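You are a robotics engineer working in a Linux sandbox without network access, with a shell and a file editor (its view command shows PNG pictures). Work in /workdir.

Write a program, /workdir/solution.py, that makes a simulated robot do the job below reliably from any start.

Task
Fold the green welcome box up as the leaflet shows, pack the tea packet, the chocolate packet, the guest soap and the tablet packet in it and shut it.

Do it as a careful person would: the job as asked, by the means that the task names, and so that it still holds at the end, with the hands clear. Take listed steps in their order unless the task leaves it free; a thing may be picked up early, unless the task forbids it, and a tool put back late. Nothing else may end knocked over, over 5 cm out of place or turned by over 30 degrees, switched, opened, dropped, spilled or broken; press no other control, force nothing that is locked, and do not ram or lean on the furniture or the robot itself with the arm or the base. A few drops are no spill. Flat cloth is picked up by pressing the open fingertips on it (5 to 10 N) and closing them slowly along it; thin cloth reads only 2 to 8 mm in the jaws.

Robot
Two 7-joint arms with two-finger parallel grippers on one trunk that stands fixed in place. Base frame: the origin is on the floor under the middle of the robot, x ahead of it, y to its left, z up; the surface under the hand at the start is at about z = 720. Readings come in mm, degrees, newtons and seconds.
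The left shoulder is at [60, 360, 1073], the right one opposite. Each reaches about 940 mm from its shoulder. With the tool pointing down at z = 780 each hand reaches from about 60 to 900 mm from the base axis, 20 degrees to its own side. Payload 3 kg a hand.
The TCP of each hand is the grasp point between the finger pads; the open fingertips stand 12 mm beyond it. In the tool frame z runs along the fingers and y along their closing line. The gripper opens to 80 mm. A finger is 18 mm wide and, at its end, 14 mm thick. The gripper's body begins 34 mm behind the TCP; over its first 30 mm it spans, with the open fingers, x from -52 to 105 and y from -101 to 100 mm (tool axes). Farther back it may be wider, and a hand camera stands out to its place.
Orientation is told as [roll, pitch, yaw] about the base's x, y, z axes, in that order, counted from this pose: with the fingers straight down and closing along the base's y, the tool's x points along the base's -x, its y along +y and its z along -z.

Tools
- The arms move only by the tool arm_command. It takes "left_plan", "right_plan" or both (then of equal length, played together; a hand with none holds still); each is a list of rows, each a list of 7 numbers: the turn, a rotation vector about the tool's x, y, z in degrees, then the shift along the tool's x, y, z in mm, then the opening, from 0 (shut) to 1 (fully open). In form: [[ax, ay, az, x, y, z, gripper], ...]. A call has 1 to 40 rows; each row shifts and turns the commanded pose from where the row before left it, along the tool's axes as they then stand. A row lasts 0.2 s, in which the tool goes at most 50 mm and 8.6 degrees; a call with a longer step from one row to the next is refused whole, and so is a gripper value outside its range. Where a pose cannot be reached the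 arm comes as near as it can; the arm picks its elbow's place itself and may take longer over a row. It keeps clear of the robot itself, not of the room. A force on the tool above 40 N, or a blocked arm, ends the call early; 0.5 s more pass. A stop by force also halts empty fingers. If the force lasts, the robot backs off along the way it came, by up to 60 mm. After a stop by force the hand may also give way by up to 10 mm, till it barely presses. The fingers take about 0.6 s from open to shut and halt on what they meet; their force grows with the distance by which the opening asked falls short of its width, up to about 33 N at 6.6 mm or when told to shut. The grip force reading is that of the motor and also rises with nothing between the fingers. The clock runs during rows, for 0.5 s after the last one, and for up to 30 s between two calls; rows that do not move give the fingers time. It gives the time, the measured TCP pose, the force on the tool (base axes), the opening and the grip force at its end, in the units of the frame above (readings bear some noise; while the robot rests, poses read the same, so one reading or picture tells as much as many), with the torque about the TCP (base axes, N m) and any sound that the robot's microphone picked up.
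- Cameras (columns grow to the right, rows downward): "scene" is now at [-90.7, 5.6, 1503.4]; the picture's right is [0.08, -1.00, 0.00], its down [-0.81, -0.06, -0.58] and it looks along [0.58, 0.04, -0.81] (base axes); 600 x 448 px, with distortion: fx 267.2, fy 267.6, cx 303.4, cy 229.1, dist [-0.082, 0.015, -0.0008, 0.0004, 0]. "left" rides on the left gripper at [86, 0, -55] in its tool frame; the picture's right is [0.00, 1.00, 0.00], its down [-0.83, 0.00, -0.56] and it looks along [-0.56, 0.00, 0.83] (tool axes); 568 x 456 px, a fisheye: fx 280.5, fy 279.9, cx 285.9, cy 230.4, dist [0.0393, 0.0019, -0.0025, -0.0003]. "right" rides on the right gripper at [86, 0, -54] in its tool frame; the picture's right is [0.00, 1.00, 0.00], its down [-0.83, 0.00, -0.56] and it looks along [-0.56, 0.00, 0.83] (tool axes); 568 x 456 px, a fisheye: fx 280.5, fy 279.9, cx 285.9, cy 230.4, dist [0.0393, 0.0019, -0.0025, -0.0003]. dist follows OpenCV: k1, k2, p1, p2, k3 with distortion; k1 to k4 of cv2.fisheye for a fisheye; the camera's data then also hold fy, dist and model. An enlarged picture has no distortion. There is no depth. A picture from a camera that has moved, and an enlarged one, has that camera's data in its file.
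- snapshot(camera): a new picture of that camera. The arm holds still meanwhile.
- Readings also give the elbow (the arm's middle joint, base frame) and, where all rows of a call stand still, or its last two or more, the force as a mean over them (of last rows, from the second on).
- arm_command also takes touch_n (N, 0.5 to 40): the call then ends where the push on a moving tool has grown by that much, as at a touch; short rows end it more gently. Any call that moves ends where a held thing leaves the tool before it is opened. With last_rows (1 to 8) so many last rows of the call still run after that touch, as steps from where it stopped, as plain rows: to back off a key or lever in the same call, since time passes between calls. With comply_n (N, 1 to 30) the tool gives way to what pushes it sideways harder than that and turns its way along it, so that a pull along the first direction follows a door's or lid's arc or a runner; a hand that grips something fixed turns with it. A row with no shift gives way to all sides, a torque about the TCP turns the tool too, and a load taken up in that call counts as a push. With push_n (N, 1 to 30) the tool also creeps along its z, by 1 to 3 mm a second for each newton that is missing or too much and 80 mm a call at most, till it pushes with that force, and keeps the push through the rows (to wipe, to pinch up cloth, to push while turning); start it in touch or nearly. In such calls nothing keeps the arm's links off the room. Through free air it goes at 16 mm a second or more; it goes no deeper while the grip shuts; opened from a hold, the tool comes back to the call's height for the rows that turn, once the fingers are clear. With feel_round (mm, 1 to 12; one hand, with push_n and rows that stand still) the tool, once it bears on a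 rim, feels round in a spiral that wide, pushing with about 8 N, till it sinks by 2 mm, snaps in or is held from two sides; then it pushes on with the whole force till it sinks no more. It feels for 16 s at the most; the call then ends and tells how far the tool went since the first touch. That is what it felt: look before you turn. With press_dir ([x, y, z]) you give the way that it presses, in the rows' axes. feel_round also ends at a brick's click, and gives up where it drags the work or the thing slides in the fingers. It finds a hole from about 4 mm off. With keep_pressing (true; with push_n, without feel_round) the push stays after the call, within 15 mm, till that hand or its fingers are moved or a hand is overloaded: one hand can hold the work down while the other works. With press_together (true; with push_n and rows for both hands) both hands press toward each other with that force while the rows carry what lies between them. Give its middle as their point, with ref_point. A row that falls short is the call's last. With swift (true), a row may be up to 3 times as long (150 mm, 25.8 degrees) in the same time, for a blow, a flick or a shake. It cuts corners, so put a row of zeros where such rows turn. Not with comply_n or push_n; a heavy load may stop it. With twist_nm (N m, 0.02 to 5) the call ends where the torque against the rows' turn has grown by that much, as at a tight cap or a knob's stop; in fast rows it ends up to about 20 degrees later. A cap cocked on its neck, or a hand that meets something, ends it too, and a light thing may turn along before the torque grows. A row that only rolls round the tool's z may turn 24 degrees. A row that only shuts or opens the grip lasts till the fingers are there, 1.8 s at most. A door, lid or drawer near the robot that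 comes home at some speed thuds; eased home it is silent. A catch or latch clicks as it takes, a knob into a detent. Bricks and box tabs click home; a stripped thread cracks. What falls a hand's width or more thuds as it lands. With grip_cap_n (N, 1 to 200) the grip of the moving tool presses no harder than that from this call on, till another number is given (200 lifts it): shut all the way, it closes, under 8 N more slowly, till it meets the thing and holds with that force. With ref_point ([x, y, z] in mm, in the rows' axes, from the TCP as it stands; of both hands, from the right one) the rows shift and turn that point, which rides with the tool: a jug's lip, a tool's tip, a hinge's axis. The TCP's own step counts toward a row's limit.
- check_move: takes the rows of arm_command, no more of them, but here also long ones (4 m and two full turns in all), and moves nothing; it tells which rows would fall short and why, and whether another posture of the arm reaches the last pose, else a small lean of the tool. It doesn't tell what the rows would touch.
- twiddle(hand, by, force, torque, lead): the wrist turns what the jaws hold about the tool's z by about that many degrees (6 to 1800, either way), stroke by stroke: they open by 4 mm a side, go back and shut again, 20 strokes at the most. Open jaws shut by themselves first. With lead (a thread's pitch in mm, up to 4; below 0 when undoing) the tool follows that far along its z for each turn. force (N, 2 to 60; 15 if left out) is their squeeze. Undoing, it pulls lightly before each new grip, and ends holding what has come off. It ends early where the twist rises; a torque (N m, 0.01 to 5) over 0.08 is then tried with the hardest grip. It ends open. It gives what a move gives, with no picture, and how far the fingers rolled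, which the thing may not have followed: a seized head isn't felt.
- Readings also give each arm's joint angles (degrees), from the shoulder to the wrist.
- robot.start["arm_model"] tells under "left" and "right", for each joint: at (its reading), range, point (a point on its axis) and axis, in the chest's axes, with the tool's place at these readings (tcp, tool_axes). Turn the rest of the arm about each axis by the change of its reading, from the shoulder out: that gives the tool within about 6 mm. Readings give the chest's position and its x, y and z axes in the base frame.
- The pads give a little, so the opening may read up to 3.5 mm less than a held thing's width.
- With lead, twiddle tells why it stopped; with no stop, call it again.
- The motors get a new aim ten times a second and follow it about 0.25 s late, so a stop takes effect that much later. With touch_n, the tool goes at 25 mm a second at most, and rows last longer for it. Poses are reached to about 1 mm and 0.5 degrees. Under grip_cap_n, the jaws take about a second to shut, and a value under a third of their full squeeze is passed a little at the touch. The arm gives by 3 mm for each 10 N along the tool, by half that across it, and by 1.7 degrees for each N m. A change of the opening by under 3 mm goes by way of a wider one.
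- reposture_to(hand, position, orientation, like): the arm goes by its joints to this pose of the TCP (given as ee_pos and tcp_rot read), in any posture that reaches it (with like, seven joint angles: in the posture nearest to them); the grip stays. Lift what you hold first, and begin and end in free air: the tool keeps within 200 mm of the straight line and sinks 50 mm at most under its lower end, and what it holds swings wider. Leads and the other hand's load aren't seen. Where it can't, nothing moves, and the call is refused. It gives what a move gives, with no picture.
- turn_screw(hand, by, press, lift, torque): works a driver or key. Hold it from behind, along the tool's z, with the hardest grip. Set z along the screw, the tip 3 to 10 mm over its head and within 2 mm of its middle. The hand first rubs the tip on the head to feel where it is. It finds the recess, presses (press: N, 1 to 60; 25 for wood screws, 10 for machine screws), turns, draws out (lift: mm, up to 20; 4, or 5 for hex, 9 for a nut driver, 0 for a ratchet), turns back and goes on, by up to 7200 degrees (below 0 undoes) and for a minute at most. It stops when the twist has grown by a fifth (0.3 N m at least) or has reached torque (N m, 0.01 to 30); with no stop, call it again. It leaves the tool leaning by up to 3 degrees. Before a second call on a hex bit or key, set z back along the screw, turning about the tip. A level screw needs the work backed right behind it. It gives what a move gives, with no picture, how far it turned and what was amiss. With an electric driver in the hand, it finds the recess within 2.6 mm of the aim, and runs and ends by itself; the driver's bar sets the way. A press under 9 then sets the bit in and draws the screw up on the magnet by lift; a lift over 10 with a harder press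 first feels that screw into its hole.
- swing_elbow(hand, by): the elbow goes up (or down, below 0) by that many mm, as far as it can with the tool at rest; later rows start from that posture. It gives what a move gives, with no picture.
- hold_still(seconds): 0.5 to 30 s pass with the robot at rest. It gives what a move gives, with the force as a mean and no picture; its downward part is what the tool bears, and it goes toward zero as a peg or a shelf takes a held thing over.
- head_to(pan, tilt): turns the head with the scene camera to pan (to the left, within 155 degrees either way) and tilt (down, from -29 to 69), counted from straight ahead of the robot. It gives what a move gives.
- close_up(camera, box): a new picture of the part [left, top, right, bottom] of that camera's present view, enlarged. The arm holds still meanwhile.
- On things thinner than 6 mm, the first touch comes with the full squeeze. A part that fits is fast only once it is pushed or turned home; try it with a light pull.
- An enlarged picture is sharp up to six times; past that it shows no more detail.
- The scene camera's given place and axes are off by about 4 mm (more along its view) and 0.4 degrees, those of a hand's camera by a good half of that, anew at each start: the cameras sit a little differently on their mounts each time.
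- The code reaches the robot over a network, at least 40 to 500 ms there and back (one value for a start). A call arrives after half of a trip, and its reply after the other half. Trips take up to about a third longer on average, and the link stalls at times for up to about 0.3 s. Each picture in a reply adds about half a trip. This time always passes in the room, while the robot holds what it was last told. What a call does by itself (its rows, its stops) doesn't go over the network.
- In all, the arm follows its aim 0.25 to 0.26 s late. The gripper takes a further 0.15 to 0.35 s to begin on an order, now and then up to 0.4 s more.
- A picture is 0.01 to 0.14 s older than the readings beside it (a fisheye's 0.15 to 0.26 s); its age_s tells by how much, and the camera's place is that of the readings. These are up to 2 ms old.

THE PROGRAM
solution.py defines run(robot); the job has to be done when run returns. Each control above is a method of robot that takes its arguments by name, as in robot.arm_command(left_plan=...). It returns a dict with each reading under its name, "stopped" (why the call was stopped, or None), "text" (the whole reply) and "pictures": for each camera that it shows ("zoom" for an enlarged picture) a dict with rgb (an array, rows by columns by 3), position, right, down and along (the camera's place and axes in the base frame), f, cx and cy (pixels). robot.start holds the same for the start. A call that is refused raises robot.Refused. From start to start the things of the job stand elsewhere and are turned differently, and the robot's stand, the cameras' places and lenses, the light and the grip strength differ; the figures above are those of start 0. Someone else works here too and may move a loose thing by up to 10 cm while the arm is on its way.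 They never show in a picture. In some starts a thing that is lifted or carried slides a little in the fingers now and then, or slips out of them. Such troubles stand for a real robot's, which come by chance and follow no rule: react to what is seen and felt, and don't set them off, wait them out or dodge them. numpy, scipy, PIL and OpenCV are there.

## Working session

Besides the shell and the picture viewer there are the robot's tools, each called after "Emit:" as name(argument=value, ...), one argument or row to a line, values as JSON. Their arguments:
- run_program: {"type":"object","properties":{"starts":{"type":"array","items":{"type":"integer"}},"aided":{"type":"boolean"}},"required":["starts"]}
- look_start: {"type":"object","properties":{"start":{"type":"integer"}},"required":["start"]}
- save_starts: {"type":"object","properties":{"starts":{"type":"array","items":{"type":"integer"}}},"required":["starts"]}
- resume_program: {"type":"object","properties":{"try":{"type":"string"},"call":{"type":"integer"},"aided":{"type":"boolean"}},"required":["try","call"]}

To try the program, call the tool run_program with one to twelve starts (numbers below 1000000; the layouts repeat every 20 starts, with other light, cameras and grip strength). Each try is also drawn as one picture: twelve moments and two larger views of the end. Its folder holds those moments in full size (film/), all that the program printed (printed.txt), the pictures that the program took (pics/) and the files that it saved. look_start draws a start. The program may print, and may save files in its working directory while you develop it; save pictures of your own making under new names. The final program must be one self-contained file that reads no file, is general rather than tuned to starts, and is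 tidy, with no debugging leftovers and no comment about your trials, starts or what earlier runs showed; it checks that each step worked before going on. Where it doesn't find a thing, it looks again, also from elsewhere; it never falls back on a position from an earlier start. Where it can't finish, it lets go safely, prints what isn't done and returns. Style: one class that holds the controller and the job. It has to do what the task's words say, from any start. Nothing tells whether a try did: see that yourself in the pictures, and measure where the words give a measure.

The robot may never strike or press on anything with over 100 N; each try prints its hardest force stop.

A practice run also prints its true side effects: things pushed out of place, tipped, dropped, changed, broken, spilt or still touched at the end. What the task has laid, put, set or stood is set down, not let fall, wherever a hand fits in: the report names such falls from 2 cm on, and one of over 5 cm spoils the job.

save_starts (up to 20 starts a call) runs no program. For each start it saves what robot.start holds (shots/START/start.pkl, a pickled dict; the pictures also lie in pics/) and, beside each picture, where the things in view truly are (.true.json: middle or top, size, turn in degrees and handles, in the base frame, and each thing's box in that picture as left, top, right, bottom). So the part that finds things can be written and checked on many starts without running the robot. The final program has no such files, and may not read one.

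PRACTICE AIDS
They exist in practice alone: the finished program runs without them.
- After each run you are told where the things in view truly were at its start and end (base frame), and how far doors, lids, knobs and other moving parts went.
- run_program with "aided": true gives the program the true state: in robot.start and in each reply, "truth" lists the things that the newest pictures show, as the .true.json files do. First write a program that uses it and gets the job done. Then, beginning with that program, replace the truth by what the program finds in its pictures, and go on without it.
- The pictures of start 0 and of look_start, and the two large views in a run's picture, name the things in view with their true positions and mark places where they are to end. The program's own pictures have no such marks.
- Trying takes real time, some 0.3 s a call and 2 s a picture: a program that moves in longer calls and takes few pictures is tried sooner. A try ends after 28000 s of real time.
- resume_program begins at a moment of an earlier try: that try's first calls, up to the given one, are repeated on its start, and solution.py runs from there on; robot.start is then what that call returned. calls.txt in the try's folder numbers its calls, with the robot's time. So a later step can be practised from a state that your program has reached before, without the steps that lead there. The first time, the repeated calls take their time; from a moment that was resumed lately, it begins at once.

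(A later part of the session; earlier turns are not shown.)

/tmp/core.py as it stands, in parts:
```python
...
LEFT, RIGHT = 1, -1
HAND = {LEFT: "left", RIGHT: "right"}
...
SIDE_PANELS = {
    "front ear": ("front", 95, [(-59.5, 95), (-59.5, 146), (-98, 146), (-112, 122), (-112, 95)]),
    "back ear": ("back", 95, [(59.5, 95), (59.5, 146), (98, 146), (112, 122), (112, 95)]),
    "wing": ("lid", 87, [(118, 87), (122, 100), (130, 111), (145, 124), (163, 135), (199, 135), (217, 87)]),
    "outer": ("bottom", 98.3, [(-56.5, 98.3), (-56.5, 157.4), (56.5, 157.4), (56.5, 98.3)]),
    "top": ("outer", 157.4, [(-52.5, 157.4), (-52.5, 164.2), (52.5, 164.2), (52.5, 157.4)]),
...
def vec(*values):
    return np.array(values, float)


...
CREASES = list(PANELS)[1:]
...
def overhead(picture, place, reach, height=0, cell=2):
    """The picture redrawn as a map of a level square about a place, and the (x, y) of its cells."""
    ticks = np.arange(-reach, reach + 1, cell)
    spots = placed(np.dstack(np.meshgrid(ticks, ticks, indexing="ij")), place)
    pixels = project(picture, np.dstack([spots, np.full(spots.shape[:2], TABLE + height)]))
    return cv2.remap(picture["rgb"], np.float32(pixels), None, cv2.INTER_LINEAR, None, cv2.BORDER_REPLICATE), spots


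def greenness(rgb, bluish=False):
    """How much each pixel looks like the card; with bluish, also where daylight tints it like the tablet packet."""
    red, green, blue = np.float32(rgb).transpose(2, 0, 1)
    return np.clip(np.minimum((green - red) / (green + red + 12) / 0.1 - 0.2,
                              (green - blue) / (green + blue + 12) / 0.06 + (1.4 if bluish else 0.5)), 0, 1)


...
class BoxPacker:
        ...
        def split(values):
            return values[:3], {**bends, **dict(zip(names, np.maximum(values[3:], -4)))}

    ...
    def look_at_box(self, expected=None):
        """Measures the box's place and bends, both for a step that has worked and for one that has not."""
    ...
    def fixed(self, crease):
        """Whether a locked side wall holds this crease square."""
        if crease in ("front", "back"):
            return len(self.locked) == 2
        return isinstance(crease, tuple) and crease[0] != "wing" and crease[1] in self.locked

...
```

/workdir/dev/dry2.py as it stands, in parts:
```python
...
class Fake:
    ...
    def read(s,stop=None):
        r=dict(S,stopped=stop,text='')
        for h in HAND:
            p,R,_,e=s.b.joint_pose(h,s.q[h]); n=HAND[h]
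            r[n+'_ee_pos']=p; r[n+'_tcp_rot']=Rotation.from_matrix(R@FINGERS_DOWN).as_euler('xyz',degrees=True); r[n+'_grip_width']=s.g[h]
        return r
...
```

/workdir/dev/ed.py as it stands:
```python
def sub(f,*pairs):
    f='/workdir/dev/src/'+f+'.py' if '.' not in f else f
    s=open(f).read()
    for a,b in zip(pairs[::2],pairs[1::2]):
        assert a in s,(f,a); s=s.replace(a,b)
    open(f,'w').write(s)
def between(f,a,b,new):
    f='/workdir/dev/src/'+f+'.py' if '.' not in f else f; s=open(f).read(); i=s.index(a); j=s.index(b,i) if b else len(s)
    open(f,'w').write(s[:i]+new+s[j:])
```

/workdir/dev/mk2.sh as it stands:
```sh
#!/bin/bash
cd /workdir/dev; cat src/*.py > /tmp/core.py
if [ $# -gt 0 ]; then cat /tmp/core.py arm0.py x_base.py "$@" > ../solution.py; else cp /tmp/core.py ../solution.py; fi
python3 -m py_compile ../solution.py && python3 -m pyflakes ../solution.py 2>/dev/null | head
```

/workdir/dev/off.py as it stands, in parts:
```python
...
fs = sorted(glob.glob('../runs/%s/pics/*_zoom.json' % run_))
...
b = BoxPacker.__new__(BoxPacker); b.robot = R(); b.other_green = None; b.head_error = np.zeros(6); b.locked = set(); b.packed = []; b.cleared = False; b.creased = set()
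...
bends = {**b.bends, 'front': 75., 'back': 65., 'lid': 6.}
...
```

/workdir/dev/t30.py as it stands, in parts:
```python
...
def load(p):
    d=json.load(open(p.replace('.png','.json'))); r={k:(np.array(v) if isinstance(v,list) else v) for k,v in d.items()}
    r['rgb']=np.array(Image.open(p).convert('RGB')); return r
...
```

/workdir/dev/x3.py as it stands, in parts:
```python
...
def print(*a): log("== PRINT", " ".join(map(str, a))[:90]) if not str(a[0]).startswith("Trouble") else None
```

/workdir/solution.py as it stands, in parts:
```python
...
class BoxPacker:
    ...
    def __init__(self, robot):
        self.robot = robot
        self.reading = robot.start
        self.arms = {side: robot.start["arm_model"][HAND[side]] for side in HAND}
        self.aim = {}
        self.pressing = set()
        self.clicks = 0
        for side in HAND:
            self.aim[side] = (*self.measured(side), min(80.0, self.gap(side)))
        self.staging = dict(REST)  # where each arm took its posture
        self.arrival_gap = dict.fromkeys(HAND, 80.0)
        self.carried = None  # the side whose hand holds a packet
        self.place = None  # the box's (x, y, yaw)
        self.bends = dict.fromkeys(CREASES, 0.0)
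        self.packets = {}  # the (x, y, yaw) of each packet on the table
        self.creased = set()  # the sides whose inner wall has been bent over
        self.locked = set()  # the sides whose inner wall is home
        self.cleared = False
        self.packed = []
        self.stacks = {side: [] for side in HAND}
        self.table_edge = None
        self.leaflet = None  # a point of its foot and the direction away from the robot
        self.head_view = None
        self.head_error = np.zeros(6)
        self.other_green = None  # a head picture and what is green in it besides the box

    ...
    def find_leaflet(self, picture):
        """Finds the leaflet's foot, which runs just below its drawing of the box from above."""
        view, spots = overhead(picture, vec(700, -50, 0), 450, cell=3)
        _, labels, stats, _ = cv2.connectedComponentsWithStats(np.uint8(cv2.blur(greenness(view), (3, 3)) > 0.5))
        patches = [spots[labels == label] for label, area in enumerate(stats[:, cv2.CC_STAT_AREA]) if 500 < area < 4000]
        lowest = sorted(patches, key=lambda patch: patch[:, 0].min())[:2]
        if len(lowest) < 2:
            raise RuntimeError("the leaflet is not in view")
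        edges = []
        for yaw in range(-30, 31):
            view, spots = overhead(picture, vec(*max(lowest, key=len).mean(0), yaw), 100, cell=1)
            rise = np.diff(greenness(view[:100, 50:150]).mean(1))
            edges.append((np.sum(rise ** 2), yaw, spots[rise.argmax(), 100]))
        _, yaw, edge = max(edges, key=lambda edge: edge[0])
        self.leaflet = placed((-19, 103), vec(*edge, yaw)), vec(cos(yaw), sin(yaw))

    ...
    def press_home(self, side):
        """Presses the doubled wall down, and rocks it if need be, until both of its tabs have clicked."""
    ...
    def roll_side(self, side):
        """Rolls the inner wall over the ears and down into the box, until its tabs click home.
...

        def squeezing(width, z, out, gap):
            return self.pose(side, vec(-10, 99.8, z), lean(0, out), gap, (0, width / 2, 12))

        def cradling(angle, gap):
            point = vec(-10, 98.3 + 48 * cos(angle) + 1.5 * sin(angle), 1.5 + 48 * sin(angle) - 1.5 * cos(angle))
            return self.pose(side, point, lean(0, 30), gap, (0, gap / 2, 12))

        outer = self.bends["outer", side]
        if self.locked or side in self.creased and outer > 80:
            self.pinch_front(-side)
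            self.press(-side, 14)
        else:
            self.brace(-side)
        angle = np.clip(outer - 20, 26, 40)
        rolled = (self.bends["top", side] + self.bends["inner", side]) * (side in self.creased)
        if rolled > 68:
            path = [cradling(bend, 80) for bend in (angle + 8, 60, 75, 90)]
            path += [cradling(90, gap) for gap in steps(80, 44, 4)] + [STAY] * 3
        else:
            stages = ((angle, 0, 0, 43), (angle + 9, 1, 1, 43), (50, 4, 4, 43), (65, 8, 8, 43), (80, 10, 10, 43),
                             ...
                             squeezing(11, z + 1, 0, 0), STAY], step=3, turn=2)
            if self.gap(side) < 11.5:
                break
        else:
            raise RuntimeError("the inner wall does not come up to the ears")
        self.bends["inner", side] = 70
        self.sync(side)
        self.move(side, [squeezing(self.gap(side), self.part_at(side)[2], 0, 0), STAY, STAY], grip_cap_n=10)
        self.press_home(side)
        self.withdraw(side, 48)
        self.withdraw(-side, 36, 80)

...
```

View /tmp/w.png

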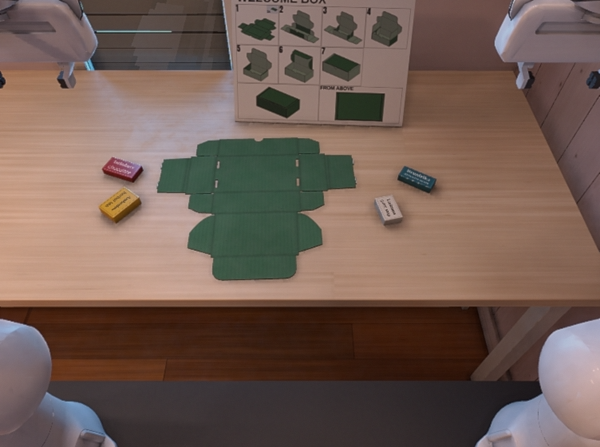

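```bash
cd /workdir/dev; export OMP_NUM_THREADS=1; cat src/*.py > /tmp/core.py
(cat > off3.py <<'EOF'
import sys; src = open('off2.py').read().split("b.place = vec(506")[0]; exec(src)
for s in HAND: b.bends['outer', s] = 48.
b.locked = {RIGHT}; b.bends.update({n: 90. for n in CREASES if b.fixed(n)}); b.bends.update(front=85., back=82.)
b.place = vec(505, 0, 0); square = dict.fromkeys(("front", "back"), 90); wall = {(name, LEFT): 90 for name in SIDE_PANELS if name != "wing"}
for k in (-6, -5, -4, -3):
    if k > -6: b.bends.update({('top', LEFT): 55, ('inner', LEFT): 35 if k == -5 else 70})
    b.robot.k = k; b.look_at_box({**square, **wall} if k > -6 else {})
    print(fs[k][-13:], b.place, ' '.join('%s:%d' % (k if isinstance(k, str) else k[0], round(x)) for k, x in b.bends.items() if abs(x) > 12 and k[1] != RIGHT), flush=True)
EOF
timeout 60 python3 off3.py 102_start136 "(407,154,-28)" 2>&1 | tail -6) &
cat > off4.py <<'EOF'
import json, glob
exec(open('/tmp/core.py').read())
from PIL import Image
def pic(f):
    d = json.load(open(f)); d = {k: (np.array(v) if isinstance(v, list) else v) for k, v in d.items()}
    d['rgb'] = np.array(Image.open(f[:-4] + 'png').convert('RGB')); return d
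ims = []
for r in ['127', '128', '120', '139']:
    p = pic(sorted(glob.glob('../runs/102_start%s/pics/*_zoom.json' % r))[0])
    view, spots = overhead(p, vec(700, -50, 0), 450, cell=3)
    g = cv2.blur(greenness(view), (3, 3)); _, labels, stats, _ = cv2.connectedComponentsWithStats(np.uint8(g > 0.5))
    print(r, [(int(a), spots[labels == l].mean(0).round().tolist()) for l, a in enumerate(stats[:, 4]) if a > 100][1:])
    ims.append(np.vstack([np.uint8(view), np.uint8(255 * np.dstack([g] * 3))]))
Image.fromarray(np.hstack(ims)).save('/tmp/l.png')
EOF
python3 off4.py; wait
```

```text
127 [(12743, [585.0, 101.0]), (1218, [884.0, -153.0]), (477, [910.0, 56.0]), (338, [1077.0, -116.0])]
128 [(12739, [440.0, -47.0]), (1320, [843.0, -287.0]), (714, [846.0, -78.0]), (397, [1023.0, -264.0]), (168, [1140.0, -37.0])]
120 [(13091, [424.0, 22.0]), (1378, [780.0, -177.0]), (878, [788.0, 38.0]), (455, [956.0, -140.0]), (155, [986.0, -19.0]), (816, [1110.0, 107.0]), (106, [1096.0, -13.0]), (128, [1117.0, -30.0])]
139 [(13219, [441.0, -78.0]), (1423, [790.0, -417.0]), (900, [806.0, -202.0]), (469, [970.0, -414.0]), (150, [1007.0, -299.0]), (549, [1124.0, -192.0]), (106, [1121.0, -312.0]), (106, [1137.0, -337.0])]
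hand [-1.4 -0.3 -0.5] [ 2.2  0.2 -0.5] mean [ 0.4 -0.  -0.5] raw head [7.  6.3 0.1]
error [ -2.   -5.9 -10.3  -0.4   0.3  -0.7]
345_zoom.json [512.3   1.8  -0.4] front:89 back:87 front ear:78 back ear:83 outer:45
373_zoom.json [507.5   0.8  -0.2] front:88 back:88 front ear:90 back ear:90 outer:92 top:90 inner:90
409_zoom.json [507.7   1.5  -0.3] front:88 back:87 front ear:90 back ear:90 outer:92 top:55 inner:70
444_zoom.json [506.9   1.2  -0.2] front:88 back:87 front ear:90 back ear:90 outer:92 top:55 inner:70
```

View /tmp/l.png

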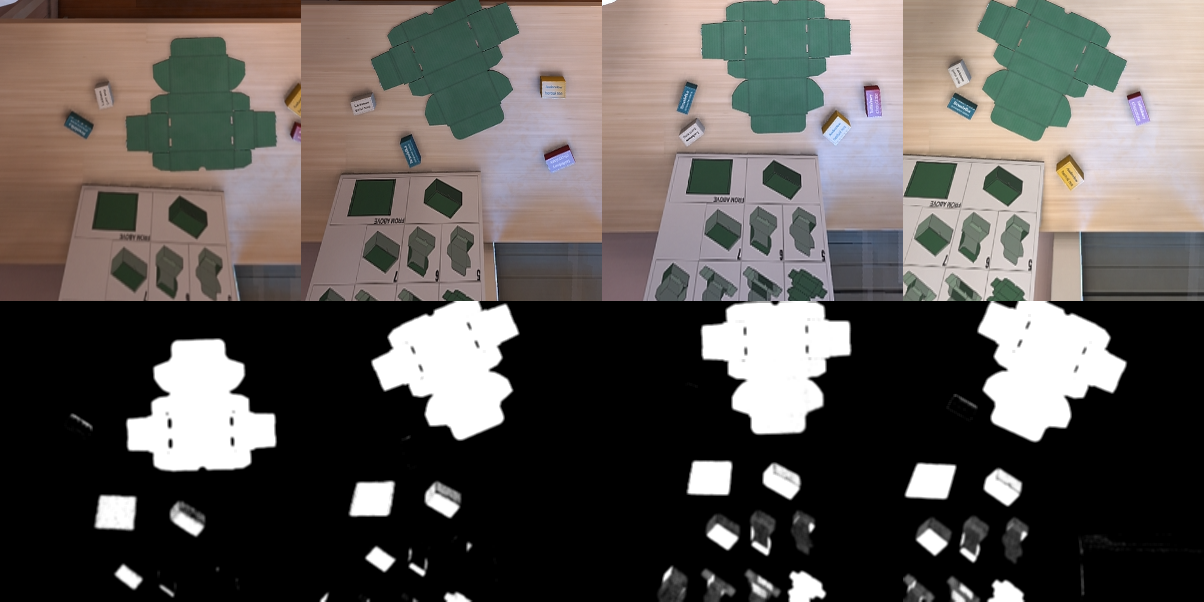

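```bash
cd /workdir/dev; export OMP_NUM_THREADS=1; python3 - <<'EOF'
from ed import *
sub('d_sight','if 500 < area < 4000]','if 300 < area < 4000]','key=lambda patch: patch[:, 0].min())[:2]','key=lambda patch: patch[:, 0].min())[:3]')
sub('c_motion','''        self.locked = set()  #''','''        self.pressed = set()  # the sides whose doubled wall has been pressed down
        self.locked = set()  #''')
sub('g_walls','''        outer = self.bends["outer", side]
        if self.locked or''','''        outer = self.bends["outer", side]
        if side in self.pressed and outer > 85:  # only its tabs can hold it upright, though no click was heard
            self.locked.add(side)
            return
        if self.locked or''','''        self.press_home(side)
''','''        self.press_home(side)
        self.pressed.add(side)
''')
EOF
./mk2.sh; diff final_102.py ../solution.py; awk 'length>120' ../solution.py
(timeout 40 python3 dry2.py 2>&1 | grep -i "roll\|shut\|Error\|Trace" | cut -c1-150) &
cat > off5.py <<'EOF'
import json, glob, pickle, numpy as np
from PIL import Image
old, new = {}, {}
exec(open('final_102.py').read(), old); exec(open('../solution.py').read(), new)
def pic(f):
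    d = json.load(open(f)); d = {k: (np.array(v) if isinstance(v, list) else v) for k, v in d.items()}
    d['rgb'] = np.array(Image.open(f[:-4] + 'png').convert('RGB')); return d
same = 0
for r in sorted(glob.glob('../runs/09[678]_start*') + glob.glob('../runs/102_start*')):
    p = pic(sorted(glob.glob(r + '/pics/*_zoom.json'))[0]); out = []
    for m in (old, new):
        b = m['BoxPacker'].__new__(m['BoxPacker'])
        try: b.find_leaflet(p); out.append(np.r_[b.leaflet[0], b.leaflet[1]].round(2).tolist())
        except RuntimeError as e: out.append(str(e))
    if out[0] == out[1] and not isinstance(out[0], str): same += 1
    else: print(r, out)
print('same', same)
b = new['BoxPacker'].__new__(new['BoxPacker']); b.bends = {('outer', 1): 92}; b.pressed = {1}; b.locked = {-1}; b.roll_side(1); print(b.locked)
EOF
timeout 70 python3 off5.py; wait; grep -h "== *edge" ../runs/097_start87/log.txt
```

```text
347a348
>         self.pressed = set()  # the sides whose doubled wall has been pressed down
691,692c692,693
<         patches = [spots[labels == label] for label, area in enumerate(stats[:, cv2.CC_STAT_AREA]) if 500 < area < 4000]
<         lowest = sorted(patches, key=lambda patch: patch[:, 0].min())[:2]
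---
>         patches = [spots[labels == label] for label, area in enumerate(stats[:, cv2.CC_STAT_AREA]) if 300 < area < 4000]
>         lowest = sorted(patches, key=lambda patch: patch[:, 0].min())[:3]
1371a1373,1375
>         if side in self.pressed and outer > 85:  # only its tabs can hold it upright, though no click was heard
>             self.locked.add(side)
>             return
1412a1417
>         self.pressed.add(side)
roll in the right wall -274 {'wr': 260, 'el': -438, 'm1': (9, 4), 'm-1': (25, 4), 'err': 0, 'fast': 21, 'rows': 231}
roll in the left wall -261 {'wr': 261, 'el': -421, 'm1': (25, 4), 'm-1': (21, 4), 'err': 0, 'fast': 14, 'rows': 174}
shut the lid -339 {'wr': 300, 'el': -424, 'm1': (15, 4), 'm-1': (26, 4), 'err': 0, 'fast': 20, 'rows': 87}
../runs/102_start127 ['the leaflet is not in view', [818.42, -46.51, 1.0, -0.05]]
same 37
{1, -1}
==   edge 323 leaflet [813.8 -53. ] -3.0
```

```bash
cd /workdir; cp solution.py dev/final_103.py; grep -n "^import\|^from\|^class\|^def run" solution.py; grep -nE "open\(|truth|pickle|log\(|TODO|debug" solution.py; python3 -c "import solution; print(callable(solution.run))"; wc -l solution.py
```

```text
8:from collections import Counter
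9:from functools import partial
10:from itertools import permutations
12:import cv2
13:import numpy as np
14:from scipy.ndimage import maximum_filter1d
15:from scipy.optimize import nnls
16:from scipy.spatial.transform import Rotation
329:class BoxPacker:
1639:def run(robot):
305:            colours = cv2.GaussianBlur(np.log(np.float32(view) + 20), (0, 0), 0.6)
902:        colours = cv2.GaussianBlur(np.log(np.float32(picture["rgb"][:, middle - 40:middle + 40]) + 20), (0, 0), 2)
True
1640 solution.py
```

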